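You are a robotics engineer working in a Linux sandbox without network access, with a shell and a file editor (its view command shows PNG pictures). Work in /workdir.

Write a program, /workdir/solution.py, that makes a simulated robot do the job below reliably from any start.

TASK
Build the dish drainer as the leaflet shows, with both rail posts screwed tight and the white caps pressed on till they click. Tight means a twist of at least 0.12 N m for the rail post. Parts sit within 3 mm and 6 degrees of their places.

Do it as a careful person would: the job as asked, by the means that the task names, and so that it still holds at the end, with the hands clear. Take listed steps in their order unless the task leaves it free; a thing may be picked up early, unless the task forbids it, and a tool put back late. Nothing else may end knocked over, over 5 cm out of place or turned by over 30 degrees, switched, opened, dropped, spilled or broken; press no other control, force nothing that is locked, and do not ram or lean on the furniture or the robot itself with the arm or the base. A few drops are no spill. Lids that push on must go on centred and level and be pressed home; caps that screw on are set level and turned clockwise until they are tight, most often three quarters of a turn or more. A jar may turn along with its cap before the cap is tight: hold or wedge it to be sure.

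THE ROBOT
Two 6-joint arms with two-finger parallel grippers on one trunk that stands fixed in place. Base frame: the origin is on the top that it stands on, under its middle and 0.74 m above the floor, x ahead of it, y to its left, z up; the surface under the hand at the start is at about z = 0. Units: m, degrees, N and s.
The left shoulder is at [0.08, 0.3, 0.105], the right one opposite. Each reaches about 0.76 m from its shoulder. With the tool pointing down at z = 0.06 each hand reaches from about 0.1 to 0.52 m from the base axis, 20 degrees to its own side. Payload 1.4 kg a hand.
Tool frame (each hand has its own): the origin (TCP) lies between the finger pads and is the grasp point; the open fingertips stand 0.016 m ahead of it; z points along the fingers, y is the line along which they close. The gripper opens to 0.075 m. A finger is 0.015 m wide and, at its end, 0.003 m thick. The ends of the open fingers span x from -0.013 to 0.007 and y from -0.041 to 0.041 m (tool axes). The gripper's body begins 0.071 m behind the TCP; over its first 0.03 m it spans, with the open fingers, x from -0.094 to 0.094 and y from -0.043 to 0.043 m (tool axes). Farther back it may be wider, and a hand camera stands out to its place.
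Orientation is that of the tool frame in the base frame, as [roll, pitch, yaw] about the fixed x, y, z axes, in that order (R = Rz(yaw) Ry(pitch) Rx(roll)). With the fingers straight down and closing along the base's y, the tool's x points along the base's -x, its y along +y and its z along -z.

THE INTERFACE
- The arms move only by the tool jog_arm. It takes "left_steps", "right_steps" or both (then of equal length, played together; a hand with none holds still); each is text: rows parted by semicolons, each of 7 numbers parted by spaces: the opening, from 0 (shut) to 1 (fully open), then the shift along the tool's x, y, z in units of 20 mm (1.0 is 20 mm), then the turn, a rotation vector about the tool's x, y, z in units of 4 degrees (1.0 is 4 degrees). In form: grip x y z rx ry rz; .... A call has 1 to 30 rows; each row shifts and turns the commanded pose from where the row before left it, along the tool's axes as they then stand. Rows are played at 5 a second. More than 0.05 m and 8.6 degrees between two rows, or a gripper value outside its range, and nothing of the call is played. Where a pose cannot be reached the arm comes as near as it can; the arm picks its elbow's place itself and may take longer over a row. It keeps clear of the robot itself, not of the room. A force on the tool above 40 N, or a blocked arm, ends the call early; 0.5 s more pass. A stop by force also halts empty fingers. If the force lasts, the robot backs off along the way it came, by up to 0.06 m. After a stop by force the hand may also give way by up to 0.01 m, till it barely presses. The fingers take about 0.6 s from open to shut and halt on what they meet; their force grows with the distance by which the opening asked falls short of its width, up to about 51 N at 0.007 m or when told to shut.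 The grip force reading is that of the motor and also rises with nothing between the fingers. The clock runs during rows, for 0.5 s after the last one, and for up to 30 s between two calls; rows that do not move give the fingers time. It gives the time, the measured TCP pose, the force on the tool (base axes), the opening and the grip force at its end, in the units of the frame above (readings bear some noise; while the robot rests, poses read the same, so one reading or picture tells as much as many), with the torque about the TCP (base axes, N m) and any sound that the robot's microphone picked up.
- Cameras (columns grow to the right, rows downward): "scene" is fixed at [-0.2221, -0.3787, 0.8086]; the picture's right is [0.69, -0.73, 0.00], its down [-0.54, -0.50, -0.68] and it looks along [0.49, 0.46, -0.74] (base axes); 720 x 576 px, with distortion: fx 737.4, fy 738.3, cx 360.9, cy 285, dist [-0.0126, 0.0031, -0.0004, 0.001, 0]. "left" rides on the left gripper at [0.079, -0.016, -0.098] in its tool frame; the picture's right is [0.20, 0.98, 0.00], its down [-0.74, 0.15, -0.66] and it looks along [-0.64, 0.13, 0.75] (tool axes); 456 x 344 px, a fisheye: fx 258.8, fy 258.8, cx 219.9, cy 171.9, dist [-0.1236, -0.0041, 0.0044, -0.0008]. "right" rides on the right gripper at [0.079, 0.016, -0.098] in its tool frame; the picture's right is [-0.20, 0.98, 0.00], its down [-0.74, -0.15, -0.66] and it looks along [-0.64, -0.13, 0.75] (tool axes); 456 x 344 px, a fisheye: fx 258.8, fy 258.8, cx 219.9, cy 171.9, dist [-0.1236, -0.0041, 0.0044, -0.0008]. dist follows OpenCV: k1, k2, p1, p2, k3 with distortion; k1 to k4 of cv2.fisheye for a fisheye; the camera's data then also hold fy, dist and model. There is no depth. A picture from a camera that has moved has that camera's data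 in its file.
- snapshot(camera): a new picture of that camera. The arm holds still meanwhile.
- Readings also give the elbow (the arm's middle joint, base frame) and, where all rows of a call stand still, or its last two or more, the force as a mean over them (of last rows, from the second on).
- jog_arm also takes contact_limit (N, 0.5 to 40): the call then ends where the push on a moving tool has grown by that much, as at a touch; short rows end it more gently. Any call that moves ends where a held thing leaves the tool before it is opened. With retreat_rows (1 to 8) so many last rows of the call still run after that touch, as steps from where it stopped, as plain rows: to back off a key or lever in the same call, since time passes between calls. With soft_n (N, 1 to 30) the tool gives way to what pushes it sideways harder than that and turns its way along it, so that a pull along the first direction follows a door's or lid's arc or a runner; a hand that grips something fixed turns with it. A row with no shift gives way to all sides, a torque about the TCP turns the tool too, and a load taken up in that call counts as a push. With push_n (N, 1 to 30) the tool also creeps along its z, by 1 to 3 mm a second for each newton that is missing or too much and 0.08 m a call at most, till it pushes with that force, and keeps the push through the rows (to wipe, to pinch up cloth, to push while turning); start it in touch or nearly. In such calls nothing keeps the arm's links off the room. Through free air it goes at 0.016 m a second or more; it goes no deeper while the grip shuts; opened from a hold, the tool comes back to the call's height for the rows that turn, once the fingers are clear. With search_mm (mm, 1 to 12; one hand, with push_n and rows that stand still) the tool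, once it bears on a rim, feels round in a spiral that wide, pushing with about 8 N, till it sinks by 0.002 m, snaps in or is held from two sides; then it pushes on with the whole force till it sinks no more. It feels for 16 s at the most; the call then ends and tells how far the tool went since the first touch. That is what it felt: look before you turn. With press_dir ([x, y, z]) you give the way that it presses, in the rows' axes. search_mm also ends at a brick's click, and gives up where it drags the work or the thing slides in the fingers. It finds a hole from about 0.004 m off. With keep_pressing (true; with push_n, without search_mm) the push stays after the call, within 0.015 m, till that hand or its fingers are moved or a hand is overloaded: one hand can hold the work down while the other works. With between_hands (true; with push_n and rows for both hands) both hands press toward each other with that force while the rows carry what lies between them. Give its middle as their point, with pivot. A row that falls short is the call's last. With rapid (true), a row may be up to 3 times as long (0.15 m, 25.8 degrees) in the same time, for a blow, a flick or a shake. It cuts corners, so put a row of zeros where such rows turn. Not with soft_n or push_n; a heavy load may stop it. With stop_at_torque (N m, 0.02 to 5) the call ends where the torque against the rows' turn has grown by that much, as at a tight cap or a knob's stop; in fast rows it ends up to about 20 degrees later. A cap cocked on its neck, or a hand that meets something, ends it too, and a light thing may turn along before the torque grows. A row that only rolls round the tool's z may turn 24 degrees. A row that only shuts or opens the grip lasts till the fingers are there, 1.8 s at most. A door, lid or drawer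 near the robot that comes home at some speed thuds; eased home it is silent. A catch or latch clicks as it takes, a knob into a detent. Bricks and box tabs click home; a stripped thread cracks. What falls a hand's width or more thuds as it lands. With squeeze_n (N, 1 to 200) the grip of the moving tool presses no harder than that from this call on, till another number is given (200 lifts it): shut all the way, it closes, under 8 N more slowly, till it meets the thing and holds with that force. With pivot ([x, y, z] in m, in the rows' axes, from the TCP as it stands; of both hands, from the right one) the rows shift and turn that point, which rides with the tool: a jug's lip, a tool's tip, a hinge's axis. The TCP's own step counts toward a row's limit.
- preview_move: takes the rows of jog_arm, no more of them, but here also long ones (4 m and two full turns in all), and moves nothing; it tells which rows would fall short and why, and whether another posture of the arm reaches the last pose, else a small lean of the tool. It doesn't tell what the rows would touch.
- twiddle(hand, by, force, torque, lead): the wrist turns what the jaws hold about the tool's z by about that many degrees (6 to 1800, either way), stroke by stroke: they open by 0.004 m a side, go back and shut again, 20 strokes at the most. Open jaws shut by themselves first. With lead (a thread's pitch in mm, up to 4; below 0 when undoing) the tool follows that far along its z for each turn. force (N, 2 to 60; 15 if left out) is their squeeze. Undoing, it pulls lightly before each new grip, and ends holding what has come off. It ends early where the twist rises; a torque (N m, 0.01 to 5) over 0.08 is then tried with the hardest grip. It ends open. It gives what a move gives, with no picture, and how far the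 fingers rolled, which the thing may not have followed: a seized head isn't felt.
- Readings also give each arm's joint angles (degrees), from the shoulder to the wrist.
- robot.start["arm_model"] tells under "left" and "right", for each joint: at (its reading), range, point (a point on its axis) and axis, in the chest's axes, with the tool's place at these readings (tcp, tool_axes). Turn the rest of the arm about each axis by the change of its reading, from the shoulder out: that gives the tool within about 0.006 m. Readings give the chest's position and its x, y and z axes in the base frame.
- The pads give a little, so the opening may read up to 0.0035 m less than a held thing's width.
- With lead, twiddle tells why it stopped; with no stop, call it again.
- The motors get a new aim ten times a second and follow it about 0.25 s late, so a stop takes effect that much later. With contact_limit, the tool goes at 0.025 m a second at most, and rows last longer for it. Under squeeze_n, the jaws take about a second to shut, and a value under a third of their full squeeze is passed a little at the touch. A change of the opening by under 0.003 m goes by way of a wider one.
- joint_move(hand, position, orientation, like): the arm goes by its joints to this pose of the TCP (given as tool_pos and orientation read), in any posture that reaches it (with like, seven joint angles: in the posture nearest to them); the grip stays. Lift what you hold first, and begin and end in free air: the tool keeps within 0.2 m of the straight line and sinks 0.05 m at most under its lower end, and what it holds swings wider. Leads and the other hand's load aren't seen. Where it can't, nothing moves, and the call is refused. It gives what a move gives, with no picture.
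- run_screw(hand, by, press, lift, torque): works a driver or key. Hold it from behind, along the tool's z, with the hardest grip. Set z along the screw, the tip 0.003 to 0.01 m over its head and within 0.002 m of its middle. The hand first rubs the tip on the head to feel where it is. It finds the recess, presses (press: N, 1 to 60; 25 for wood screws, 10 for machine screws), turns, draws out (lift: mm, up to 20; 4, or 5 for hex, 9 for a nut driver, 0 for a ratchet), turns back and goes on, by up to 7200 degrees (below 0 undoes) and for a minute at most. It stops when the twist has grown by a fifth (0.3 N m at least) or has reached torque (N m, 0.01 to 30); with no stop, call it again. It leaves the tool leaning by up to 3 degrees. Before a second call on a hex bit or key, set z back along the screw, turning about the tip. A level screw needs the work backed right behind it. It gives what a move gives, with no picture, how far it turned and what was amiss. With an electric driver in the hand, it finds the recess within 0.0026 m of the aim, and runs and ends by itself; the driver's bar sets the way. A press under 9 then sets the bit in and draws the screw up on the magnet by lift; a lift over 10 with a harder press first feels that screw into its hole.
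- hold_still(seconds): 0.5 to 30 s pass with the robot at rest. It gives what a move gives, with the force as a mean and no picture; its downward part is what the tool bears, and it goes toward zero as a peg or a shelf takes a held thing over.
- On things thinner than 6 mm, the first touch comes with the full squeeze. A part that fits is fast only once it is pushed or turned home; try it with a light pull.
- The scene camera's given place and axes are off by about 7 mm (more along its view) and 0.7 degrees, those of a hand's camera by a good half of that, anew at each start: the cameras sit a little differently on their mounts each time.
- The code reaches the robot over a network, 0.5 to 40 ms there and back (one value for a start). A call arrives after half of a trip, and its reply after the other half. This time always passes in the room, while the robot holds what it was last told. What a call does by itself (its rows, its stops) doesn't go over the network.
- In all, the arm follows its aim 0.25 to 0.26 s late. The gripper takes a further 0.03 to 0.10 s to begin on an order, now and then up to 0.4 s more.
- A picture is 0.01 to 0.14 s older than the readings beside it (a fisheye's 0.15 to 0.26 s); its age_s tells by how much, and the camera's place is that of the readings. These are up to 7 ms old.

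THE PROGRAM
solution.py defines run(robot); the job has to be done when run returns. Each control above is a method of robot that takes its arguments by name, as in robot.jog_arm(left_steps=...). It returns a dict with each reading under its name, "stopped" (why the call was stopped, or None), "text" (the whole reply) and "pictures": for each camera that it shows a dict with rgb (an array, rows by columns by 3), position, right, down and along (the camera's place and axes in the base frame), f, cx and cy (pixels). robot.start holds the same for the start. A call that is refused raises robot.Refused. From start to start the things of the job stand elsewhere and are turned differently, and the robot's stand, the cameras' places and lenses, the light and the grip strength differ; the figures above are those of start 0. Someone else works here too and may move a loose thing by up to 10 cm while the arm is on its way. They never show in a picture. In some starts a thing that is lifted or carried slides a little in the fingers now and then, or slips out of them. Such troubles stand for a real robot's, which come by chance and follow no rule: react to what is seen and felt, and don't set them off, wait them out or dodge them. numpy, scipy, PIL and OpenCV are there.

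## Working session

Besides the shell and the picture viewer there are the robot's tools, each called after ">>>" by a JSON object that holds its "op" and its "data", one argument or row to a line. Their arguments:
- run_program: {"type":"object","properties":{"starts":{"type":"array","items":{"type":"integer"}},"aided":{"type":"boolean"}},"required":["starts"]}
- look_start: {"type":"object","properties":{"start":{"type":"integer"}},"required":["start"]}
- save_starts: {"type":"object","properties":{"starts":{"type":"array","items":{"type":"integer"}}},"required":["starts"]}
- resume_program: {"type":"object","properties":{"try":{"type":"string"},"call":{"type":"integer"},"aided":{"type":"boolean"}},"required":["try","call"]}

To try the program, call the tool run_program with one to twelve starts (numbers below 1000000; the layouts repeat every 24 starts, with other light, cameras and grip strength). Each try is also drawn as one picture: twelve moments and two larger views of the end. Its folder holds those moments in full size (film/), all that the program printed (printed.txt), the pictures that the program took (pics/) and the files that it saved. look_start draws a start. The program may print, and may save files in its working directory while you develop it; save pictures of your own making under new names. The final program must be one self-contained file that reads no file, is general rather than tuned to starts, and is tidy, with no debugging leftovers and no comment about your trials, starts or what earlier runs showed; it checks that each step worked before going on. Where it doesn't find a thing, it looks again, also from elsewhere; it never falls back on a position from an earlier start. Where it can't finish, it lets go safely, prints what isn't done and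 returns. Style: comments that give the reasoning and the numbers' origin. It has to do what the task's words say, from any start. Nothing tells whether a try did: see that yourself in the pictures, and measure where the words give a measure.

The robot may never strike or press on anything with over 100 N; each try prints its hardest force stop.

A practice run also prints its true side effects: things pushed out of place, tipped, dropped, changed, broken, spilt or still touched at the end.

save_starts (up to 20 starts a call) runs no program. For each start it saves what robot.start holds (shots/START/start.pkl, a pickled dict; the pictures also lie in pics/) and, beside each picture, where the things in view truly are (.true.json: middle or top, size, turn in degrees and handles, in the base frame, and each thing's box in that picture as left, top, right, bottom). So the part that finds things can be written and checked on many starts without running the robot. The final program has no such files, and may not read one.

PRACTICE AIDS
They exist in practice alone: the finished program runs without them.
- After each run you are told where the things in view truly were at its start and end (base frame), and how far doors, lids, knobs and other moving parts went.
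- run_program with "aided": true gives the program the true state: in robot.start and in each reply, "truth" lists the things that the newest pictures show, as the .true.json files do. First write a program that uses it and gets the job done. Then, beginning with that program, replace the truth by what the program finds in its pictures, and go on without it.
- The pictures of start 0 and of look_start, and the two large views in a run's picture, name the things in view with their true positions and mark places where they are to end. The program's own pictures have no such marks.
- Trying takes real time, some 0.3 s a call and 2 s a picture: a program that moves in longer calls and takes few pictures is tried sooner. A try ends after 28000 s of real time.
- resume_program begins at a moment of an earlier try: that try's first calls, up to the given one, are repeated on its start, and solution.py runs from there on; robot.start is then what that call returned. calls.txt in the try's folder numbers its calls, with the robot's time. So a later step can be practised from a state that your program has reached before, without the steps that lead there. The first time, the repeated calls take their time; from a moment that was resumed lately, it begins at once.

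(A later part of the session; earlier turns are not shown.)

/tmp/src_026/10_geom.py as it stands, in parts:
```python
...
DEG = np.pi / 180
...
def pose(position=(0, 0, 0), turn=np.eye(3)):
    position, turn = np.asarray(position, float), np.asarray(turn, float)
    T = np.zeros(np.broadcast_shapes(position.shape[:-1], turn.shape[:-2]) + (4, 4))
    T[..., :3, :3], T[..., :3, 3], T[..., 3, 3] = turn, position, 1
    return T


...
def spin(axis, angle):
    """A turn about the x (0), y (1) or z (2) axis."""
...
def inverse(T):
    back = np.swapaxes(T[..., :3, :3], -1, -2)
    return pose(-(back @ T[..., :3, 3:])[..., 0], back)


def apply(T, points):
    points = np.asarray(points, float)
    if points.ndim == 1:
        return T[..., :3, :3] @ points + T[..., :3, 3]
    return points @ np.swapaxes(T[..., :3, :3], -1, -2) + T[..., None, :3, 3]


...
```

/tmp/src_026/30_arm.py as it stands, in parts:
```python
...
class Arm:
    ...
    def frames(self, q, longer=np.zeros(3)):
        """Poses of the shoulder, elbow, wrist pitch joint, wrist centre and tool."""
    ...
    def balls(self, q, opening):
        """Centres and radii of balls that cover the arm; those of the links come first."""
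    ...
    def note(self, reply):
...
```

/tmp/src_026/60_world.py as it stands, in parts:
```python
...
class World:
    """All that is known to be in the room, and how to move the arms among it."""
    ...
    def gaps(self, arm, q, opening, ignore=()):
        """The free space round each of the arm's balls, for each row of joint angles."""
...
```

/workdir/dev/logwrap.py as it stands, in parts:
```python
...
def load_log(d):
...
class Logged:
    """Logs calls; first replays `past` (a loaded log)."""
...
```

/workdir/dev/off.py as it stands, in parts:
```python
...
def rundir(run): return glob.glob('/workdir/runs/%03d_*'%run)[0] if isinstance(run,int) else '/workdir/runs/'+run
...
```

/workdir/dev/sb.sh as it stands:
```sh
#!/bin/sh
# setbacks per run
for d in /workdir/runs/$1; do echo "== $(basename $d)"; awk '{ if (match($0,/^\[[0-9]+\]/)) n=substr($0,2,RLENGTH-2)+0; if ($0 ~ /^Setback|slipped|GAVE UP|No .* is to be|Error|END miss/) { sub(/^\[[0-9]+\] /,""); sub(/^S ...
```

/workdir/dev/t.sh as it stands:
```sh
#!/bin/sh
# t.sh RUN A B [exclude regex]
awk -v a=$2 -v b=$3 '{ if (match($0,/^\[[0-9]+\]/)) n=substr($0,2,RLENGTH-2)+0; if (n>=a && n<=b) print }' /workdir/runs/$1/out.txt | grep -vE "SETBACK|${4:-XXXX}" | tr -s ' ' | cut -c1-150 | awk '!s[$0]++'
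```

>>> {"op": "run_program", "data": {
  "starts": [0,1,2,4,5,6,7,10,17,22],
  "aided": true
}}

```text
start 0: the program ran to its end; ended at 1536 s after 839 calls; force stops 0; side effects: none; picture: runs/026_start0/film.png
truly, at the start (base frame, m): drainer base middle [0.385, 0.076, 0.014], turned -91.0 degrees; plate peg middle [0.253, 0.38, 0.054], turned -83.0 degrees; plate peg middle [0.298, 0.385, 0.054], turned -83.0 degrees; plate peg middle [0.343, 0.391, 0.054], turned -83.0 degrees; plate peg middle [0.387, 0.397, 0.054], turned -83.0 degrees; plate peg middle [0.432, 0.403, 0.054], turned -83.0 degrees; plate peg middle [0.26, 0.326, 0.054], turned -83.0 degrees; plate peg middle [0.305, 0.332, 0.054], turned -83.0 degrees; plate peg middle [0.349, 0.338, 0.054], turned -83.0 degrees; plate peg middle [0.394, 0.343, 0.054], turned -83.0 degrees; plate peg middle [0.439, 0.349, 0.054], turned -83.0 degrees; glass peg middle [0.34, -0.137, 0.074], turned -110.0 degrees; glass peg middle [0.387, -0.154, 0.074], turned -110.0 degrees; glass peg middle [0.434, -0.171, 0.074], turned -110.0 degrees; cloth rail middle [0.245, 0.108, 0.008], turned -92.0 degrees; cutlery cup middle [0.045, -0.093, 0.05], turned 99.0 degrees
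truly, at the end (base frame, m): drainer base middle [0.388, 0.073, 0.014], turned -94.0 degrees; plate peg middle [0.407, 0.126, 0.058], turned -176.0 degrees; plate peg middle [0.414, 0.206, 0.058], turned -136.0 degrees; plate peg middle [0.334, 0.092, 0.058], turned 163.0 degrees; plate peg middle [0.341, 0.172, 0.058], turned -161.0 degrees; plate peg middle [0.344, 0.212, 0.058], turned 176.0 degrees; plate peg middle [0.401, 0.047, 0.058], turned -136.0 degrees; plate peg middle [0.404, 0.087, 0.058], turned -137.0 degrees; plate peg middle [0.41, 0.166, 0.058], turned -136.0 degrees; plate peg middle [0.331, 0.052, 0.058], turned -137.0 degrees; plate peg middle [0.337, 0.132, 0.058], turned 175.0 degrees; glass peg middle [0.398, 0.007, 0.078], turned -136.0 degrees; glass peg middle [0.318, -0.051, 0.078], turned -85.0 degrees; glass peg middle [0.323, 0.013, 0.078], turned -83.0 degrees; cloth rail middle [0.459, 0.103, 0.151], turned -94.0 degrees; cutlery cup middle [0.408, -0.051, 0.06], turned 43.0 degrees

start 1: the program ran to its end; ended at 1525 s after 800 calls; force stops 0; side effects: none; picture: runs/026_start1/film.png
truly, at the start (base frame, m): drainer base middle [0.372, 0.199, 0.014], turned -85.0 degrees; plate peg middle [0.248, 0.473, 0.054], turned -89.0 degrees; plate peg middle [0.293, 0.474, 0.054], turned -89.0 degrees; plate peg middle [0.338, 0.475, 0.054], turned -89.0 degrees; plate peg middle [0.383, 0.476, 0.054], turned -89.0 degrees; plate peg middle [0.428, 0.477, 0.054], turned -89.0 degrees; plate peg middle [0.249, 0.419, 0.054], turned -89.0 degrees; plate peg middle [0.294, 0.42, 0.054], turned -89.0 degrees; plate peg middle [0.339, 0.421, 0.054], turned -89.0 degrees; plate peg middle [0.384,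 0.422, 0.054], turned -89.0 degrees; plate peg middle [0.429, 0.423, 0.054], turned -89.0 degrees; glass peg middle [0.325, -0.023, 0.074], turned -88.0 degrees; glass peg middle [0.375, -0.021, 0.074], turned -88.0 degrees; glass peg middle [0.424, -0.019, 0.074], turned -88.0 degrees; cloth rail middle [0.202, 0.26, 0.008], turned -77.0 degrees; cutlery cup middle [0.206, -0.058, 0.05], turned -136.0 degrees
truly, at the end (base frame, m): drainer base middle [0.359, 0.204, 0.014], turned -85.0 degrees; plate peg middle [0.362, 0.34, 0.058], turned 161.0 degrees; plate peg middle [0.307, 0.174, 0.058], turned 151.0 degrees; plate peg middle [0.3, 0.253, 0.058], turned 160.0 degrees; plate peg middle [0.292, 0.333, 0.058], turned -174.0 degrees; plate peg middle [0.296, 0.293, 0.058], turned 126.0 degrees; plate peg middle [0.377, 0.181, 0.058], turned -151.0 degrees; plate peg middle [0.373, 0.22, 0.058], turned -138.0 degrees; plate peg middle [0.369, 0.26, 0.058], turned -139.0 degrees; plate peg middle [0.366, 0.3, 0.058], turned -129.0 degrees; plate peg middle [0.303, 0.214, 0.058], turned -17.0 degrees; glass peg middle [0.381, 0.14, 0.078], turned -22.0 degrees; glass peg middle [0.312, 0.068, 0.078], turned -94.0 degrees; glass peg middle [0.306, 0.134, 0.078], turned -67.0 degrees; cloth rail middle [0.424, 0.245, 0.151], turned -84.0 degrees; cutlery cup middle [0.402, 0.085, 0.06], turned -156.0 degrees

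start 2: the program ran to its end; ended at 1346 s after 717 calls; force stops 0; side effects: none; picture: runs/026_start2/film.png
truly, at the start (base frame, m): drainer base middle [0.363, 0.114, 0.014], turned -92.0 degrees; plate peg middle [0.248, 0.403, 0.054], turned -99.0 degrees; plate peg middle [0.293, 0.396, 0.054], turned -99.0 degrees; plate peg middle [0.337, 0.389, 0.054], turned -99.0 degrees; plate peg middle [0.382, 0.382, 0.054], turned -99.0 degrees; plate peg middle [0.426, 0.375, 0.054], turned -99.0 degrees; plate peg middle [0.24, 0.35, 0.054], turned -99.0 degrees; plate peg middle [0.284, 0.343, 0.054], turned -99.0 degrees; plate peg middle [0.329, 0.336, 0.054], turned -99.0 degrees; plate peg middle [0.373, 0.328, 0.054], turned -99.0 degrees; plate peg middle [0.413, 0.317, 0.054], turned -98.0 degrees; glass peg middle [0.265, -0.13, 0.074], turned -92.0 degrees; glass peg middle [0.315, -0.132, 0.074], turned -92.0 degrees; glass peg middle [0.365, -0.133, 0.074], turned -92.0 degrees; cloth rail middle [0.225, 0.046, 0.008], turned -96.0 degrees; cutlery cup middle [0.16, -0.125, 0.05], turned -3.0 degrees
truly, at the end (base frame, m): drainer base middle [0.355, 0.116, 0.014], turned -92.0 degrees; plate peg middle [0.374, 0.251, 0.058], turned 164.0 degrees; plate peg middle [0.3, 0.093, 0.058], turned 165.0 degrees; plate peg middle [0.302, 0.173, 0.058], turned 167.0 degrees; plate peg middle [0.303, 0.213, 0.058], turned -158.0 degrees; plate peg middle [0.304, 0.253, 0.058], turned -38.0 degrees; plate peg middle [0.369, 0.091, 0.058], turned -159.0 degrees; plate peg middle [0.37, 0.131, 0.058], turned -146.0 degrees; plate peg middle [0.372, 0.171, 0.058], turned -134.0 degrees; plate peg middle [0.373, 0.211, 0.058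], turned -136.0 degrees; plate peg middle [0.3, 0.133, 0.058], turned -148.0 degrees; glass peg middle [0.368, 0.051, 0.078], turned -12.0 degrees; glass peg middle [0.293, 0.053, 0.078], turned -58.0 degrees; glass peg middle [0.291, -0.012, 0.078], turned -61.0 degrees; cloth rail middle [0.424, 0.149, 0.151], turned -92.0 degrees; cutlery cup middle [0.382, -0.007, 0.06], turned -16.0 degrees

start 4: the program ran to its end; ended at 1489 s after 809 calls; force stops 0; side effects: none; picture: runs/026_start4/film.png
truly, at the start (base frame, m): drainer base middle [0.366, 0.061, 0.014], turned -97.0 degrees; plate peg middle [0.216, 0.336, 0.054], turned -80.0 degrees; plate peg middle [0.26, 0.344, 0.054], turned -80.0 degrees; plate peg middle [0.304, 0.352, 0.054], turned -80.0 degrees; plate peg middle [0.349, 0.36, 0.054], turned -80.0 degrees; plate peg middle [0.393, 0.368, 0.054], turned -80.0 degrees; plate peg middle [0.225, 0.283, 0.054], turned -80.0 degrees; plate peg middle [0.27, 0.291, 0.054], turned -80.0 degrees; plate peg middle [0.314, 0.299, 0.054], turned -80.0 degrees; plate peg middle [0.358, 0.307, 0.054], turned -80.0 degrees; plate peg middle [0.403, 0.315, 0.054], turned -80.0 degrees; glass peg middle [0.339, -0.232, 0.074], turned -91.0 degrees; glass peg middle [0.389, -0.232, 0.074], turned -91.0 degrees; glass peg middle [0.439, -0.233, 0.074], turned -91.0 degrees; cloth rail middle [0.144, 0.107, 0.008], turned -74.0 degrees; cutlery cup middle [0.266, -0.194, 0.05], turned 6.0 degrees
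truly, at the end (base frame, m): drainer base middle [0.364, 0.06, 0.014], turned -97.0 degrees; plate peg middle [0.385, 0.113, 0.058], turned -139.0 degrees; plate peg middle [0.395, 0.192, 0.058], turned -128.0 degrees; plate peg middle [0.311, 0.082, 0.058], turned -149.0 degrees; plate peg middle [0.32, 0.161, 0.058], turned -42.0 degrees; plate peg middle [0.326, 0.201, 0.058], turned -5.0 degrees; plate peg middle [0.376, 0.034, 0.058], turned -115.0 degrees; plate peg middle [0.381, 0.073, 0.058], turned -139.0 degrees; plate peg middle [0.39, 0.152, 0.058], turned -116.0 degrees; plate peg middle [0.306, 0.042, 0.058], turned -127.0 degrees; plate peg middle [0.316, 0.122, 0.058], turned 174.0 degrees; glass peg middle [0.371, -0.007, 0.078], turned -106.0 degrees; glass peg middle [0.297, 0.003, 0.078], turned -41.0 degrees; glass peg middle [0.289, -0.062, 0.078], turned -41.0 degrees; cloth rail middle [0.436, 0.086, 0.151], turned -97.0 degrees; cutlery cup middle [0.379, -0.064, 0.06], turned 22.0 degrees

start 5: the program ran to its end; ended at 1520 s after 825 calls; force stops 0; side effects: none; picture: runs/026_start5/film.png
truly, at the start (base frame, m): drainer base middle [0.381, 0.094, 0.014], turned -88.0 degrees; plate peg middle [0.287, 0.418, 0.054], turned -99.0 degrees; plate peg middle [0.332, 0.412, 0.054], turned -99.0 degrees; plate peg middle [0.376, 0.405, 0.054], turned -99.0 degrees; plate peg middle [0.421, 0.398, 0.054], turned -99.0 degrees; plate peg middle [0.465, 0.392, 0.054], turned -99.0 degrees; plate peg middle [0.279, 0.365, 0.054], turned -99.0 degrees; plate peg middle [0.324, 0.358, 0.054], turned -99.0 degrees; plate peg middle [0.368, 0.352, 0.054], turned -99.0 degrees; plate peg middle [0.413, 0.345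, 0.054], turned -99.0 degrees; plate peg middle [0.457, 0.338, 0.054], turned -99.0 degrees; glass peg middle [0.275, -0.143, 0.074], turned -86.0 degrees; glass peg middle [0.325, -0.14, 0.074], turned -86.0 degrees; glass peg middle [0.375, -0.137, 0.074], turned -86.0 degrees; cloth rail middle [0.232, 0.147, 0.008], turned -82.0 degrees; cutlery cup middle [0.131, -0.02, 0.05], turned -81.0 degrees
truly, at the end (base frame, m): drainer base middle [0.369, 0.098, 0.014], turned -88.0 degrees; plate peg middle [0.379, 0.233, 0.058], turned -179.0 degrees; plate peg middle [0.314, 0.071, 0.058], turned -177.0 degrees; plate peg middle [0.311, 0.151, 0.058], turned 148.0 degrees; plate peg middle [0.31, 0.191, 0.058], turned -179.0 degrees; plate peg middle [0.308, 0.231, 0.058], turned -58.0 degrees; plate peg middle [0.385, 0.074, 0.058], turned -142.0 degrees; plate peg middle [0.383, 0.114, 0.058], turned -144.0 degrees; plate peg middle [0.382, 0.154, 0.058], turned -142.0 degrees; plate peg middle [0.38, 0.194, 0.058], turned -144.0 degrees; plate peg middle [0.313, 0.111, 0.058], turned -166.0 degrees; glass peg middle [0.386, 0.034, 0.078], turned -101.0 degrees; glass peg middle [0.314, -0.034, 0.078], turned -76.0 degrees; glass peg middle [0.311, 0.031, 0.078], turned -59.0 degrees; cloth rail middle [0.435, 0.135, 0.151], turned -88.0 degrees; cutlery cup middle [0.404, -0.023, 0.06], turned -124.0 degrees

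start 6: the program ran to its end; ended at 1405 s after 746 calls; force stops 0; side effects: none; picture: runs/026_start6/film.png
truly, at the start (base frame, m): drainer base middle [0.333, 0.087, 0.014], turned -90.0 degrees; plate peg middle [0.28, 0.403, 0.054], turned -91.0 degrees; plate peg middle [0.325, 0.401, 0.054], turned -91.0 degrees; plate peg middle [0.37, 0.4, 0.054], turned -91.0 degrees; plate peg middle [0.415, 0.399, 0.054], turned -91.0 degrees; plate peg middle [0.279, 0.349, 0.054], turned -91.0 degrees; plate peg middle [0.324, 0.348, 0.054], turned -91.0 degrees; plate peg middle [0.369, 0.346, 0.054], turned -91.0 degrees; plate peg middle [0.414, 0.345, 0.054], turned -91.0 degrees; plate peg middle [0.459, 0.344, 0.054], turned -91.0 degrees; glass peg middle [0.289, -0.116, 0.074], turned -90.0 degrees; glass peg middle [0.339, -0.116, 0.074], turned -90.0 degrees; glass peg middle [0.389, -0.116, 0.074], turned -90.0 degrees; cloth rail middle [0.083, 0.189, 0.008], turned 170.0 degrees; cutlery cup middle [0.185, -0.22, 0.05], turned -166.0 degrees; peg cap middle [0.451, -0.153, 0.011], turned -173.0 degrees
truly, at the end (base frame, m): drainer base middle [0.318, 0.096, 0.014], turned -90.0 degrees; plate peg middle [0.333, 0.192, 0.058], turned 142.0 degrees; plate peg middle [0.263, 0.071, 0.058], turned 108.0 degrees; plate peg middle [0.263, 0.111, 0.058], turned 132.0 degrees; plate peg middle [0.262, 0.191, 0.058], turned 168.0 degrees; plate peg middle [0.262, 0.231, 0.058], turned 132.0 degrees; plate peg middle [0.333, 0.072, 0.058], turned -132.0 degrees; plate peg middle [0.333, 0.112, 0.058], turned -130.0 degrees; plate peg middle [0.333, 0.152, 0.058], turned -133.0 degrees; plate peg middle [0.332, 0.231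, 0.058], turned -123.0 degrees; plate peg middle [0.262, 0.151, 0.058], turned -167.0 degrees; glass peg middle [0.334, 0.032, 0.078], turned -122.0 degrees; glass peg middle [0.259, 0.031, 0.078], turned -34.0 degrees; glass peg middle [0.259, -0.034, 0.078], turned -49.0 degrees; cloth rail middle [0.385, 0.132, 0.151], turned -90.0 degrees; cutlery cup middle [0.35, -0.026, 0.06], turned -123.0 degrees

start 7: the program ran to its end; ended at 1485 s after 789 calls; force stops 0; side effects: none; picture: runs/026_start7/film.png
truly, at the start (base frame, m): drainer base middle [0.37, 0.111, 0.014], turned -93.0 degrees; plate peg middle [0.225, 0.407, 0.054], turned -102.0 degrees; plate peg middle [0.269, 0.398, 0.054], turned -102.0 degrees; plate peg middle [0.313, 0.389, 0.054], turned -102.0 degrees; plate peg middle [0.357, 0.379, 0.054], turned -102.0 degrees; plate peg middle [0.17, 0.363, 0.054], turned -102.0 degrees; plate peg middle [0.214, 0.354, 0.054], turned -102.0 degrees; plate peg middle [0.258, 0.345, 0.054], turned -102.0 degrees; plate peg middle [0.302, 0.336, 0.054], turned -102.0 degrees; plate peg middle [0.346, 0.327, 0.054], turned -102.0 degrees; glass peg middle [0.283, -0.154, 0.074], turned -60.0 degrees; glass peg middle [0.327, -0.129, 0.074], turned -60.0 degrees; glass peg middle [0.37, -0.104, 0.074], turned -60.0 degrees; cloth rail middle [0.236, 0.12, 0.008], turned -95.0 degrees; cutlery cup middle [0.095, 0.101, 0.05], turned 141.0 degrees; peg cap middle [0.495, -0.177, 0.011], turned 50.0 degrees
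truly, at the end (base frame, m): drainer base middle [0.358, 0.115, 0.014], turned -94.0 degrees; plate peg middle [0.312, 0.254, 0.058], turned 128.0 degrees; plate peg middle [0.302, 0.094, 0.058], turned 167.0 degrees; plate peg middle [0.307, 0.174, 0.058], turned 141.0 degrees; plate peg middle [0.304, 0.134, 0.058], turned 140.0 degrees; plate peg middle [0.309, 0.214, 0.058], turned -64.0 degrees; plate peg middle [0.374, 0.13, 0.058], turned 176.0 degrees; plate peg middle [0.371, 0.09, 0.058], turned -159.0 degrees; plate peg middle [0.377, 0.17, 0.058], turned -136.0 degrees; plate peg middle [0.38, 0.21, 0.058], turned -149.0 degrees; plate peg middle [0.382, 0.249, 0.058], turned -136.0 degrees; glass peg middle [0.369, 0.049, 0.078], turned -78.0 degrees; glass peg middle [0.294, 0.054, 0.078], turned -35.0 degrees; glass peg middle [0.29, -0.01, 0.078], turned -38.0 degrees; cloth rail middle [0.428, 0.146, 0.151], turned -94.0 degrees; cutlery cup middle [0.381, -0.009, 0.06], turned 89.0 degrees

start 10: the program ran to its end; ended at 1362 s after 712 calls; force stops 0; side effects: none; picture: runs/026_start10/film.png
truly, at the start (base frame, m): drainer base middle [0.372, 0.217, 0.014], turned -89.0 degrees; plate peg middle [0.282, 0.502, 0.054], turned -82.0 degrees; plate peg middle [0.327, 0.508, 0.054], turned -82.0 degrees; plate peg middle [0.371, 0.514, 0.054], turned -82.0 degrees; plate peg middle [0.416, 0.521, 0.054], turned -82.0 degrees; plate peg middle [0.46, 0.527, 0.054], turned -82.0 degrees; plate peg middle [0.289, 0.449, 0.054], turned -82.0 degrees; plate peg middle [0.334, 0.455, 0.054], turned -82.0 degrees; plate peg middle [0.379, 0.461, 0.054], turned -82.0 degrees; plate peg middle [0.423, 0.467, 0.054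], turned -82.0 degrees; plate peg middle [0.468, 0.473, 0.054], turned -82.0 degrees; glass peg middle [0.235, -0.061, 0.074], turned -82.0 degrees; glass peg middle [0.285, -0.053, 0.074], turned -82.0 degrees; glass peg middle [0.334, -0.046, 0.074], turned -82.0 degrees; cloth rail middle [0.181, 0.272, 0.008], turned -84.0 degrees; cutlery cup middle [0.142, -0.032, 0.05], turned 16.0 degrees
truly, at the end (base frame, m): drainer base middle [0.357, 0.217, 0.014], turned -87.0 degrees; plate peg middle [0.367, 0.313, 0.058], turned -142.0 degrees; plate peg middle [0.365, 0.353, 0.058], turned -141.0 degrees; plate peg middle [0.302, 0.23, 0.058], turned 175.0 degrees; plate peg middle [0.297, 0.309, 0.058], turned -153.0 degrees; plate peg middle [0.295, 0.349, 0.058], turned 159.0 degrees; plate peg middle [0.373, 0.194, 0.058], turned -116.0 degrees; plate peg middle [0.371, 0.233, 0.058], turned -129.0 degrees; plate peg middle [0.369, 0.273, 0.058], turned -121.0 degrees; plate peg middle [0.303, 0.19, 0.058], turned -118.0 degrees; plate peg middle [0.299, 0.269, 0.058], turned -176.0 degrees; glass peg middle [0.376, 0.153, 0.078], turned -9.0 degrees; glass peg middle [0.301, 0.149, 0.078], turned -53.0 degrees; glass peg middle [0.305, 0.085, 0.078], turned -74.0 degrees; cloth rail middle [0.424, 0.256, 0.151], turned -87.0 degrees; cutlery cup middle [0.395, 0.097, 0.06], turned -13.0 degrees

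start 17: the program ran to its end; ended at 1385 s after 720 calls; force stops 0; side effects: none; picture: runs/026_start17/film.png
truly, at the start (base frame, m): drainer base middle [0.355, 0.082, 0.014], turned -87.0 degrees; plate peg middle [0.194, 0.354, 0.054], turned -93.0 degrees; plate peg middle [0.239, 0.351, 0.054], turned -93.0 degrees; plate peg middle [0.284, 0.349, 0.054], turned -93.0 degrees; plate peg middle [0.329, 0.347, 0.054], turned -93.0 degrees; plate peg middle [0.373, 0.345, 0.054], turned -93.0 degrees; plate peg middle [0.191, 0.3, 0.054], turned -93.0 degrees; plate peg middle [0.236, 0.298, 0.054], turned -93.0 degrees; plate peg middle [0.281, 0.295, 0.054], turned -93.0 degrees; plate peg middle [0.326, 0.293, 0.054], turned -93.0 degrees; plate peg middle [0.371, 0.291, 0.054], turned -93.0 degrees; glass peg middle [0.372, -0.164, 0.074], turned -81.0 degrees; glass peg middle [0.421, -0.157, 0.074], turned -81.0 degrees; glass peg middle [0.47, -0.149, 0.074], turned -81.0 degrees; cloth rail middle [0.176, 0.433, 0.008], turned -6.0 degrees; cutlery cup middle [0.058, -0.109, 0.05], turned 159.0 degrees
truly, at the end (base frame, m): drainer base middle [0.35, 0.084, 0.014], turned -86.0 degrees; plate peg middle [0.355, 0.22, 0.058], turned -152.0 degrees; plate peg middle [0.296, 0.055, 0.058], turned -116.0 degrees; plate peg middle [0.294, 0.095, 0.058], turned -177.0 degrees; plate peg middle [0.288, 0.175, 0.058], turned -164.0 degrees; plate peg middle [0.286, 0.215, 0.058], turned -176.0 degrees; plate peg middle [0.366, 0.06, 0.058], turned -164.0 degrees; plate peg middle [0.364, 0.1, 0.058], turned 162.0 degrees; plate peg middle [0.361, 0.14, 0.058], turned -176.0 degrees; plate peg middle [0.358, 0.18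, 0.058], turned -141.0 degrees; plate peg middle [0.291, 0.135, 0.058], turned -140.0 degrees; glass peg middle [0.369, 0.02, 0.078], turned -95.0 degrees; glass peg middle [0.299, -0.05, 0.078], turned -53.0 degrees; glass peg middle [0.295, 0.015, 0.078], turned -31.0 degrees; cloth rail middle [0.194, 0.411, 0.008], turned -8.0 degrees; cutlery cup middle [0.388, -0.036, 0.06], turned 140.0 degrees

start 22: the program ran to its end; ended at 1415 s after 736 calls; force stops 0; side effects: none; picture: runs/026_start22/film.png
truly, at the start (base frame, m): drainer base middle [0.373, 0.025, 0.014], turned 87.0 degrees; plate peg middle [0.185, 0.336, 0.054], turned -73.0 degrees; plate peg middle [0.228, 0.349, 0.054], turned -73.0 degrees; plate peg middle [0.271, 0.362, 0.054], turned -73.0 degrees; plate peg middle [0.314, 0.376, 0.054], turned -73.0 degrees; plate peg middle [0.357, 0.389, 0.054], turned -73.0 degrees; plate peg middle [0.2, 0.284, 0.054], turned -73.0 degrees; plate peg middle [0.243, 0.298, 0.054], turned -73.0 degrees; plate peg middle [0.286, 0.311, 0.054], turned -73.0 degrees; plate peg middle [0.329, 0.324, 0.054], turned -73.0 degrees; plate peg middle [0.372, 0.337, 0.054], turned -73.0 degrees; glass peg middle [0.315, -0.191, 0.074], turned -102.0 degrees; glass peg middle [0.364, -0.201, 0.074], turned -102.0 degrees; glass peg middle [0.413, -0.212, 0.074], turned -102.0 degrees; cloth rail middle [0.239, 0.1, 0.008], turned -84.0 degrees; cutlery cup middle [0.143, -0.114, 0.05], turned 140.0 degrees
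truly, at the end (base frame, m): drainer base middle [0.369, 0.027, 0.014], turned 88.0 degrees; plate peg middle [0.354, 0.013, 0.058], turned 28.0 degrees; plate peg middle [0.355, 0.053, 0.058], turned 23.0 degrees; plate peg middle [0.421, -0.07, 0.058], turned 152.0 degrees; plate peg middle [0.424, 0.01, 0.058], turned 120.0 degrees; plate peg middle [0.425, 0.05, 0.058], turned 99.0 degrees; plate peg middle [0.349, -0.107, 0.058], turned 143.0 degrees; plate peg middle [0.351, -0.067, 0.058], turned 95.0 degrees; plate peg middle [0.352, -0.027, 0.058], turned 87.0 degrees; plate peg middle [0.419, -0.11, 0.058], turned 166.0 degrees; plate peg middle [0.422, -0.03, 0.058], turned -162.0 degrees; glass peg middle [0.435, 0.155, 0.078], turned -60.0 degrees; glass peg middle [0.432, 0.09, 0.078], turned -124.0 degrees; glass peg middle [0.357, 0.092, 0.078], turned -78.0 degrees; cloth rail middle [0.301, -0.006, 0.151], turned -92.0 degrees; cutlery cup middle [0.343, 0.15, 0.06], turned -121.0 degrees
```

```bash
cd /workdir; dev/sb.sh '026_*'; python3 dev/offers.py '026_*' | head -60
```

```text
== 026_start0
 right arm was held up (stopped in row 11 (right hand): the held thing  308
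 The cutlery cup has slipped out of the right hand. 308
 END missing 0 1536.00 839
== 026_start1
 cutlery cup does not show where it was. 303
 cap has not clicked. 772
 cap does not show where it was. 777
 no grasp brings the cap to its place. 799,799,799,799,799,799
 GAVE UP cap 799
 END missing 1 1525.20 800
== 026_start10
 END missing 0 1362.30 712
== 026_start17
 there is no free way for the left hand. 261,262,262,262
 left arm was held up (stopped in row 10 (left hand): the held thing le 263
 The cloth rail has slipped out of the left hand. 263
 no grasp brings the cloth rail to its place. 275,275,275
 GAVE UP cloth rail 275
 END missing 1 1384.90 720
== 026_start2
 END missing 0 1345.80 717
== 026_start22
 END missing 0 1414.60 736
== 026_start4
 left arm was held up (out of reach). 549
 cap does not show where it was. 747
 END missing 0 1489.10 809
== 026_start5
 left arm was held up (out of reach). 629,822
 no grasp brings the cap to its place. 822,822,822,822,822,822,822
 GAVE UP cap 822
 END missing 1 1520.30 825
== 026_start6
 left arm was held up (out of reach). 511
 END missing 0 1405.50 746
== 026_start7
 left arm was held up (out of reach). 528
 END missing 0 1485.30 789
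cap push 0 0
cap pull 26 29
cloth rail push 8 9
cloth rail pull 0 0
cutlery cup push 0 0
cutlery cup pull 10 10
glass peg push 0 1
glass peg pull 28 29
plate peg push 2 2
plate peg pull 81 98
rail post push 2 2
rail post pull 23 23
026_start0 462 plate p 50 -1 give -4.89 7.14 4.11 L 40 | -13 -2 2 | -0 -1 1 | -8 -0 -1 | FAIL
026_start0 497 plate p 18 -1 give -4.55 4.3 8.69 L 40 | -5 2 0 | -3 -0 1 | -4 2 -1 | FAIL
026_start0 576 plate p 26 -1 give -2.12 2.9 5.35 L 40 | -6 -0 0 | -2 -1 0 | -5 0 -0 | FAIL
026_start0 798 cap 26 1 give -1.17 2.82 7.19 L 11 | -7 2 -2 | 15 0 -4 | -6 2 -3 | FAIL
026_start1 250 cloth r 34 1 give 2.36 3.58 6.91 L 46 | -5 -0 0 | -1 3 -1 | -1 2 -2 | FAIL
026_start1 662 glass p 26 1 give 1.56 1.89 10.11 L 71 | -7 2 0 | -3 3 -0 | -5 0 -1 | FAIL
026_start10 355 plate p 50 -1 give -5.8 7.8 4.94 L 52 | -5 -1 -2 | 2 1 -2 | -1 1 -4 | FAIL
026_start2 502 plate p 42 -1 give -4.2 5.61 4.15 L 45 | -10 -2 2 | 1 0 1 | -0 2 -1 | FAIL
026_start22 604 glass p -38 1 give -3.81 6.56 6.28 L 120 | -4 1 5 | 16 0 1 | 13 -1 -1 | FAIL
026_start4 474 plate p 34 -1 give -4.01 4.48 5.89 L 51 | -2 -2 0 | 1 0 -1 | 3 2 -0 | FAIL
026_start5 319 plate p 42 -1 give -4.41 6.33 5.04 L 55 | -3 1 1 | 7 -2 1 | 8 -4 -2 | FAIL
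026_start5 349 plate p 50 -1 give -6.25 9.05 5.09 L 55 | -4 2 1 | 9 1 -1 | FAIL
026_start5 403 plate p 50 -1 give -5.96 8.92 4.66 L 54 | -3 2 1 | 7 1 1 | 3 2 -2 | FAIL
026_start5 494 plate p 50 -1 give -6.19 8.95 4.97 L 56 | -5 -0 1 | 7 1 0 | 3 -0 -2 | FAIL
026_start5 544 plate p 42 -1 give -5.87 7.35 5.71 L 55 | -5 0 0 | 6 -0 0 | 5 1 -2 | FAIL
026_start6 423 plate p 50 -1 give -5.02 7.0 4.27 L 50 | -2 -1 1 | 9 3 2 | 2 2 0 | FAIL
026_start6 472 plate p 50 -1 give -4.19 6.13 3.54 L 52 | -3 2 1 | 8 -1 1 | 4 0 -3 | FAIL
026_start6 505 plate p 34 -1 give -4.77 4.85 6.21 L 51 | -1 -0 -2 | FAIL
026_start6 664 cap 26 1 give -0.71 2.54 7.2 L 9 | -6 0 -0 | 14 -1 -1 | -5 -1 -1 | FAIL
026_start7 321 plate p 26 -1 give -5.04 4.98 9.36 L 84 | -3 -1 -0 | 7 2 0 | 8 1 -2 | FAIL
026_start7 404 plate p 50 -1 give -5.31 7.13 4.76 L 51 | -4 0 0 | 6 -1 1 | 2 1 -3 | FAIL
026_start7 450 plate p 42 -1 give -6.06 6.79 6.56 L 51 | -4 1 0 | 8 -1 1 | 6 1 -1 | FAIL
026_start7 741 cap 34 1 give -1.81 2.66 7.16 L 10 | -6 0 -1 | 16 -0 -3 | -5 1 -1 | FAIL
```

View /workdir/runs/026_start0/film.png

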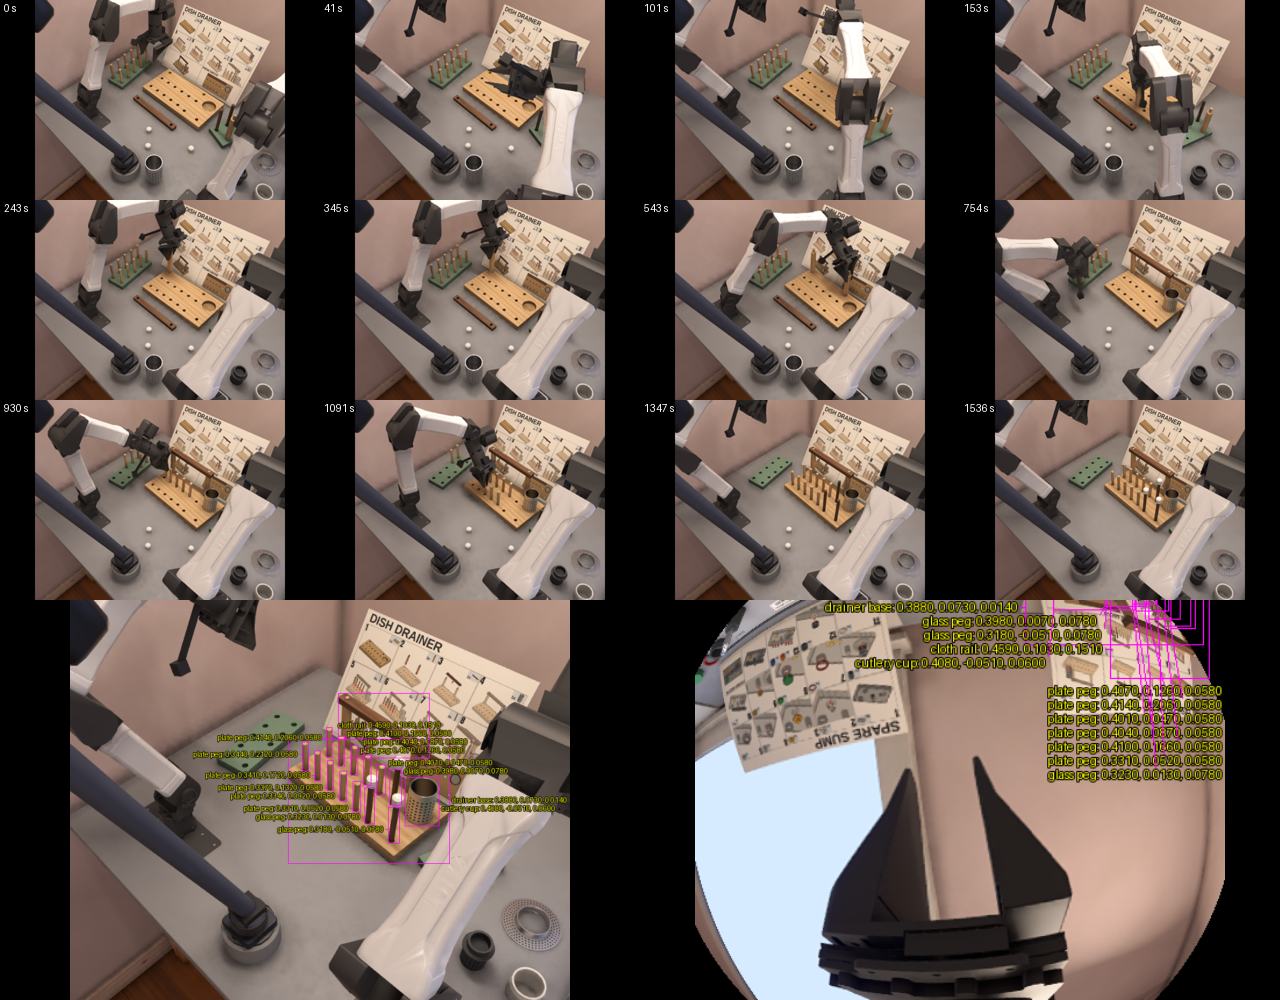

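```bash
cd /workdir; (ls -d runs/026_start{1,5,17,4,6,7,0,22} | OMP_NUM_THREADS=1 xargs -P2 -n1 python3 dev/rep.py > /tmp/rep.log 2>&1 &) ; dev/t.sh 026_start1 756 800 'settle|  base '; echo; dev/t.sh 026_start5 808 825 '  base '
```

```text
[760] at [ 1.75 0.95 -0.27] tips -0.27 [-1.2 -0.1 4.6]
[761] gripped 19.80 52.80
[764] held 0.57 [-5.19 -0.59 0. ] [-0. 0. -0.]
[764] offer side 1 (-5, 0) give [-2.48 -0.15 4.86] [6.7 6.86] lever 17.46
[766] end [-3.36 -0.15 -5.59] [-12.34 -0.11] [-7.45 0.89 2.8 ]
[767] end [15.42 1.68 -8.25] [-12.5 -0.2] [-5.07 -0.62 3.8 ]
[768] end [-1.67 0.76 -7.82] [ 1.7 -0.14] [-3.97 -0.33 6.2 ]
[769] pressed 6.00 [0.39 1.49 4.8 ] [-0.44 -1.38] [1.6 2.4 4. ] False
[770] pressed 12.42 [3.99 3.33 4.14] [-1.09 -0.94] [-1.4 -5. 0.1] False
[771] pressed 12.43 [4.49 2.05 4.16] [-1.04 -0.73] [-1. -3.2 2.7] False
Setback: the cap has not clicked.
[775] cap left pitch 26.00 cost 4.70 [296.05 129.28 142. ] to [296.05 129.28 142. ] t 1399.10
[777] sight cap 0.14 [297.97 128.02 143.36] [ 1.94 -1.12] [ 0.01 -0. ]
Setback: the cap does not show where it was.
[777] locate cap [296.03 129.14 142. ]
[787] sight cap 0.21 [296.73 132.78 142.03] [0.48 2.44] [0.02 0.14]
[799] sight cap 0.29 [297.4 131.58 141.95] [0.27 1.73] [7.94 1. ]
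[799] guess cap 0.23 0.95 [310.73 156.66 37.49] [-0. 0. 1.]
[799] no plan [inf, inf, inf, inf] [2.5, 3.0]
Setback: no grasp brings the cap to its place.
[799] GAVE UP cap
[800] END missing 1 1525.20
real 2041 cpu 71

[808] pressed 6.00 [ 1.03 0.99 -0.84] [-0.11 -0.12] [-2.2 -2.6 -0.1] True
[818] sight holder of the plate pegs 0.80 [302. 365.57 11.01] [-0.11 -0.98] [-0.01 0.01]
[818] sight holder of the posts 0.90 [ 317.44 -169.3 10.98] [-0.06 0.43] [0.02 0. ]
[818] sight cap 0.95 [ 134.15 -234.74 9.16] [-0.14 0.02] [-0. -0.]
[819] cap left pitch -30.00 cost 11.33 [ 134.15 -234.74 9.16] to [302.42 27.75 142. ] t 1503.60
[821] sight cap 0.91 [ 132.33 -235.28 9.8 ] [-1.82 -0.53] [-0.01 -0.02]
Setback: the left arm was held up (out of reach).
[822] no plan [inf, inf, inf, inf] [2.4, 2.4]
Setback: no grasp brings the cap to its place.
[822] GAVE UP cap
[825] END missing 1 1520.30
real 2047 cpu 72
```

```bash
cd /workdir && dev/t.sh 026_start17 250 280 'settle|  base '; python3 - <<'E'
exec(open('/workdir/dev/off.py').read())
for r,cs in (('026_start4',[549]),('026_start5',[629,822]),('026_start6',[511]),('026_start7',[528])):
    log=load_log(rundir(r))
    for c in cs:
        n,kw,rep=log[c];print(r,c,n,len(kw['left_steps'].split(';')),[l[:330] for l in rep['text'].split('\n') if 'reach' in l],rep['left_joint angles'],rep['left_tool_pos'])
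E
dev/t.sh 026_start4 543 549; dev/t.sh 026_start6 509 511
```

```text
[253] sight holder of the plate pegs 0.91 [288.33 319.89 11.01] [-2.26 -0.74] [-0.01 0.01]
[253] sight holder of the posts 0.97 [ 426.97 -187.31 11.01] [ 0.62 -0.91] [ 0.01 -0. ]
[253] sight cloth rail 0.91 [183.33 432.13 8.03] [-1.03 -1.58] [ 0.03 -0. ]
[253] sight cutlery cup 0.93 [ 59.52 -109.88 49.98] [ 0.63 -0.87] [ 0. -0.11]
[253] sight cap 0.96 [217.18 144.25 8.9 ] [ 0.12 -0.91] [0. 0.]
[253] sight cap 0.95 [209.02 -26.03 9.03] [ 0.51 -0.69] [ 0. -0.]
[253] sight cap 0.95 [157.24 48.48 9. ] [ 0.33 -0.72] [0. 0.]
[255] cloth rail left pitch -30.00 cost 9.30 [183.33 432.13 8.03] to [422.35 118.15 151. ] t 548.90
[257] sight cloth rail 0.88 [185.65 433.44 8.33] [2.32 1.31] [0.05 0.04]
[259] at [ 0.65 -0.71 1.64] tips 2.21 [ 2.6 -0.2 6.4]
[260] gripped 23.00 55.50
Setback: there is no free way for the left hand.
[261] cloth rail left pitch -29.59 cost 2.79 [182.05 432.47 17.07] to [422.35 118.15 151. ] t 580.40
[262] cloth rail left pitch -29.59 cost 2.79 [180.79 431.61 21.05] to [422.35 118.15 151. ] t 584.60
Setback: the left arm was held up (stopped in row 10 (left hand): the held thing left the tool; the commanded pose is now the measured one).
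The cloth rail has slipped out of the left hand.
[264] locate cloth rail [239.57 392.06 98.15]
[275] guess cloth rail 0.74 0.98 [201.86 409.76 7.99] [ 0. -0. 1.]
[275] no plan [inf, inf, inf, inf] [2.1, 2.2]
Setback: no grasp brings the cloth rail to its place.
[275] GAVE UP cloth rail
026_start4 549 jog_arm 9 ["left hand out of reach, approached as far as the arm can: row 8 (row 8: the arm would meet the robot's body; short by 0.004 m and 1.0 degrees)"] [-1.4, -36.2, 0.0, 148.5, 29.1, 92.7, 1.5] [0.2884, 0.3123, 0.0653]
026_start5 629 jog_arm 8 ["left hand out of reach, approached as far as the arm can: row 1 (row 1: the arm would meet the robot's body; short by 0.01 m and 2.0 degrees)"] [-12.6, -52.0, 0.0, 155.8, 21.5, 86.1, -7.7] [0.2905, 0.3461, 0.0929]
026_start5 822 jog_arm 11 ["left hand out of reach, approached as far as the arm can: row 2 (row 2: the arm would meet the robot's body; short by 0.009 m and 0.0 degrees)"] [69.2, 51.7, 0.0, 52.4, 64.5, 59.0, 103.1] [0.1329, -0.2368, 0.0787]
026_start6 511 jog_arm 5 ["left hand out of reach, approached as far as the arm can: row 2 (row 2: the arm would meet the robot's body; short by 0.004 m and 1.0 degrees)"] [23.2, -39.0, 0.0, 148.7, 29.0, 66.9, -25.5] [0.2523, 0.1658, 0.082]
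026_start7 528 jog_arm 7 ["left hand out of reach, approached as far as the arm can: row 2 (row 2: the arm would meet the robot's body; short by 0.01 m and 2.0 degrees)"] [-4.9, -50.9, 0.0, 157.9, 21.9, 91.8, 3.3] [0.2855, 0.3218, 0.0722]
[544] sight holder of the plate pegs 0.61 [269.63 334.94 11.2 ] [-21.38 1.61] [ 0.07 -0.05]
[544] held 0.74 [0.51 0.35 0.13] [-0. 0.08 -0.69]
[544] offer side -1 (-6, 1.5) give [-5.55 0.34 5.06] [7.88 6.29] lever 51.54
[545] settle 0 [-6.65 -0.41 -4.03] [-0.83 -1.06 1.02 0.64 1.28 1.09]
[546] settle 1 [0.98 0.01 3.61] [-0.61 -0.87 -0. 0.07 1.08 1.05]
[547] settle 2 [ 0.45 -0.63 -0.32] [-0.21 0.21 -0.04 -0.11 0.19 0.33]
[548] end [-8.14 -0.57 0.88] [11.5 0.09] [0.32 0.16 3.3 ]
Setback: the left arm was held up (out of reach).
[549] plate peg left pitch 32.46 cost 0.63 [294.57 311.28 58.21] to [314.26 81.03 57.5 ] t 1026.60
[510] end [-1.19 -0. -1.74] [11.55 0.36] [0.33 0.62 1.7 ]
Setback: the left arm was held up (out of reach).
[511] plate peg left pitch 33.05 cost 0.44 [253.89 159.25 72.01] to [260.01 150.33 57.5 ] t 980.40
```

```bash
cd /workdir && cat > /tmp/a.py <<'E'
exec(open('/workdir/dev/off.py').read())
import re
for d in sorted(glob.glob('runs/02[346]_*')):
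    if 'out of reach' not in open(d+'/out.txt').read(): continue
    log=load_log(d);w=World(Logged(None,log[:1]));w.unseen=[]
    for c,(n,kw,rep) in enumerate(log):
        if n=='jog_arm' and not isinstance(rep,str) and 'out of reach' in rep['text']:
            arm=w.arms['right_steps' in kw];m=re.search(r'\(row (\d+): (.*?); short by ([\d.]+)',rep['text']);
            for a in w.arms: a.note(rep)
            q=arm.q[None];cs,rs=arm.balls(q,arm.width);cs=cs[0]
            g=w.gaps(arm,q,arm.width,[w.table])[0];k=g.argmin()
            sh=arm.frames(arm.q)[0];loc=apply(inverse(pose(arm.foot)@spin(2,arm.q[0])),cs)
            print(d[5:],c,arm.side,m[2][-12:],m[3],(arm.q/DEG).round(),'gap',round(g[k]*1000),'ball',k,(loc[k]*1000).round(),'cam',(loc[9]*1000).round(),(apply(inverse(sh),cs[9])*1000).round())
E
python3 /tmp/a.py; cat dev/p1.py | head -40; cat /tmp/rep.log
```

```text
024_start9 693 left robot's body 0.013 [  3. -56. 159.  22.   7.   0.] gap 4 ball 29 [ 93.   5. 101.] cam [ 85. -13.  70.] [  7. -13. -73.]
026_start4 549 left robot's body 0.004 [  1. -36. 149.  29.   3.   2.] gap 4 ball 9 [ 90. -19.  96.] cam [ 90. -19.  96.] [ 51. -19. -49.]
026_start5 629 left robot's body 0.01 [ 13. -52. 156.  21.  -4.  -8.] gap 6 ball 9 [91. -4. 82.] cam [91. -4. 82.] [ 26.  -4. -70.]
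026_start5 822 left robot's body 0.009 [-69.  52.  53.  64. -31. 103.] gap 8 ball 62 [ 552. -129.   72.] cam [ 538. -137.  222.] [ 230. -137.  478.]
026_start6 511 left robot's body 0.004 [-23. -39. 149.  29. -23. -26.] gap 14 ball 9 [101.  15.  94.] cam [101.  15.  94.] [ 55.  15. -60.]
026_start7 528 left robot's body 0.01 [  5. -51. 158.  22.   2.   3.] gap 7 ball 29 [ 96.  -5. 101.] cam [ 85. -25.  73.] [ 16. -25. -71.]
def main(robot):
    world=World(robot); rng=np.random.default_rng(int(abs(robot.start['left_tool_pos'][0])*1e4)); out=[]
    for arm in world.arms: arm.find_mount(robot.start['pictures'][arm.side]); arm.move(np.linspace(arm.q, PARKED, 11)[1:]); arm.anchor(PARKED)
    world.unseen=[]
    for arm in world.arms:
        n=60000
        p=rng.uniform([-.15,-.45,.01],[.3,.45,.2],(n,3)); p[::2,2]=rng.uniform(.01,.06,n//2)
        T=tool_pose(p,rng.uniform(-np.pi,np.pi,n),rng.uniform(-35,70,n)*DEG); q=arm.solve(T); q=q[arm.room(q)>3*DEG]
        g=world.gaps(arm,q,0.04,[world.table]).min(1); gt=world.gaps(arm,q,0.04).min(1)
        q=q[(g>-0.025)&(g<0.035)&(gt>=np.minimum(g,-0.003))][:450]; print(arm.side,len(q))
        for x in q:
            st=inverse(arm.frames(PARKED)[-1])@arm.frames(x)[-1]
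            row=' '.join('%.5f'%v for v in np.r_[0.04/MAX_OPENING,st[:3,3]/0.02,turn_of(st)/(4*DEG)])
            try: r=robot.r.preview_move(**{arm.side+'_steps':row})['text']
            except robot.Refused as e: r='REF '+str(e)
            out.append((arm.side,x,r))
    pickle.dump(out,open('prev.pkl','wb'))
```

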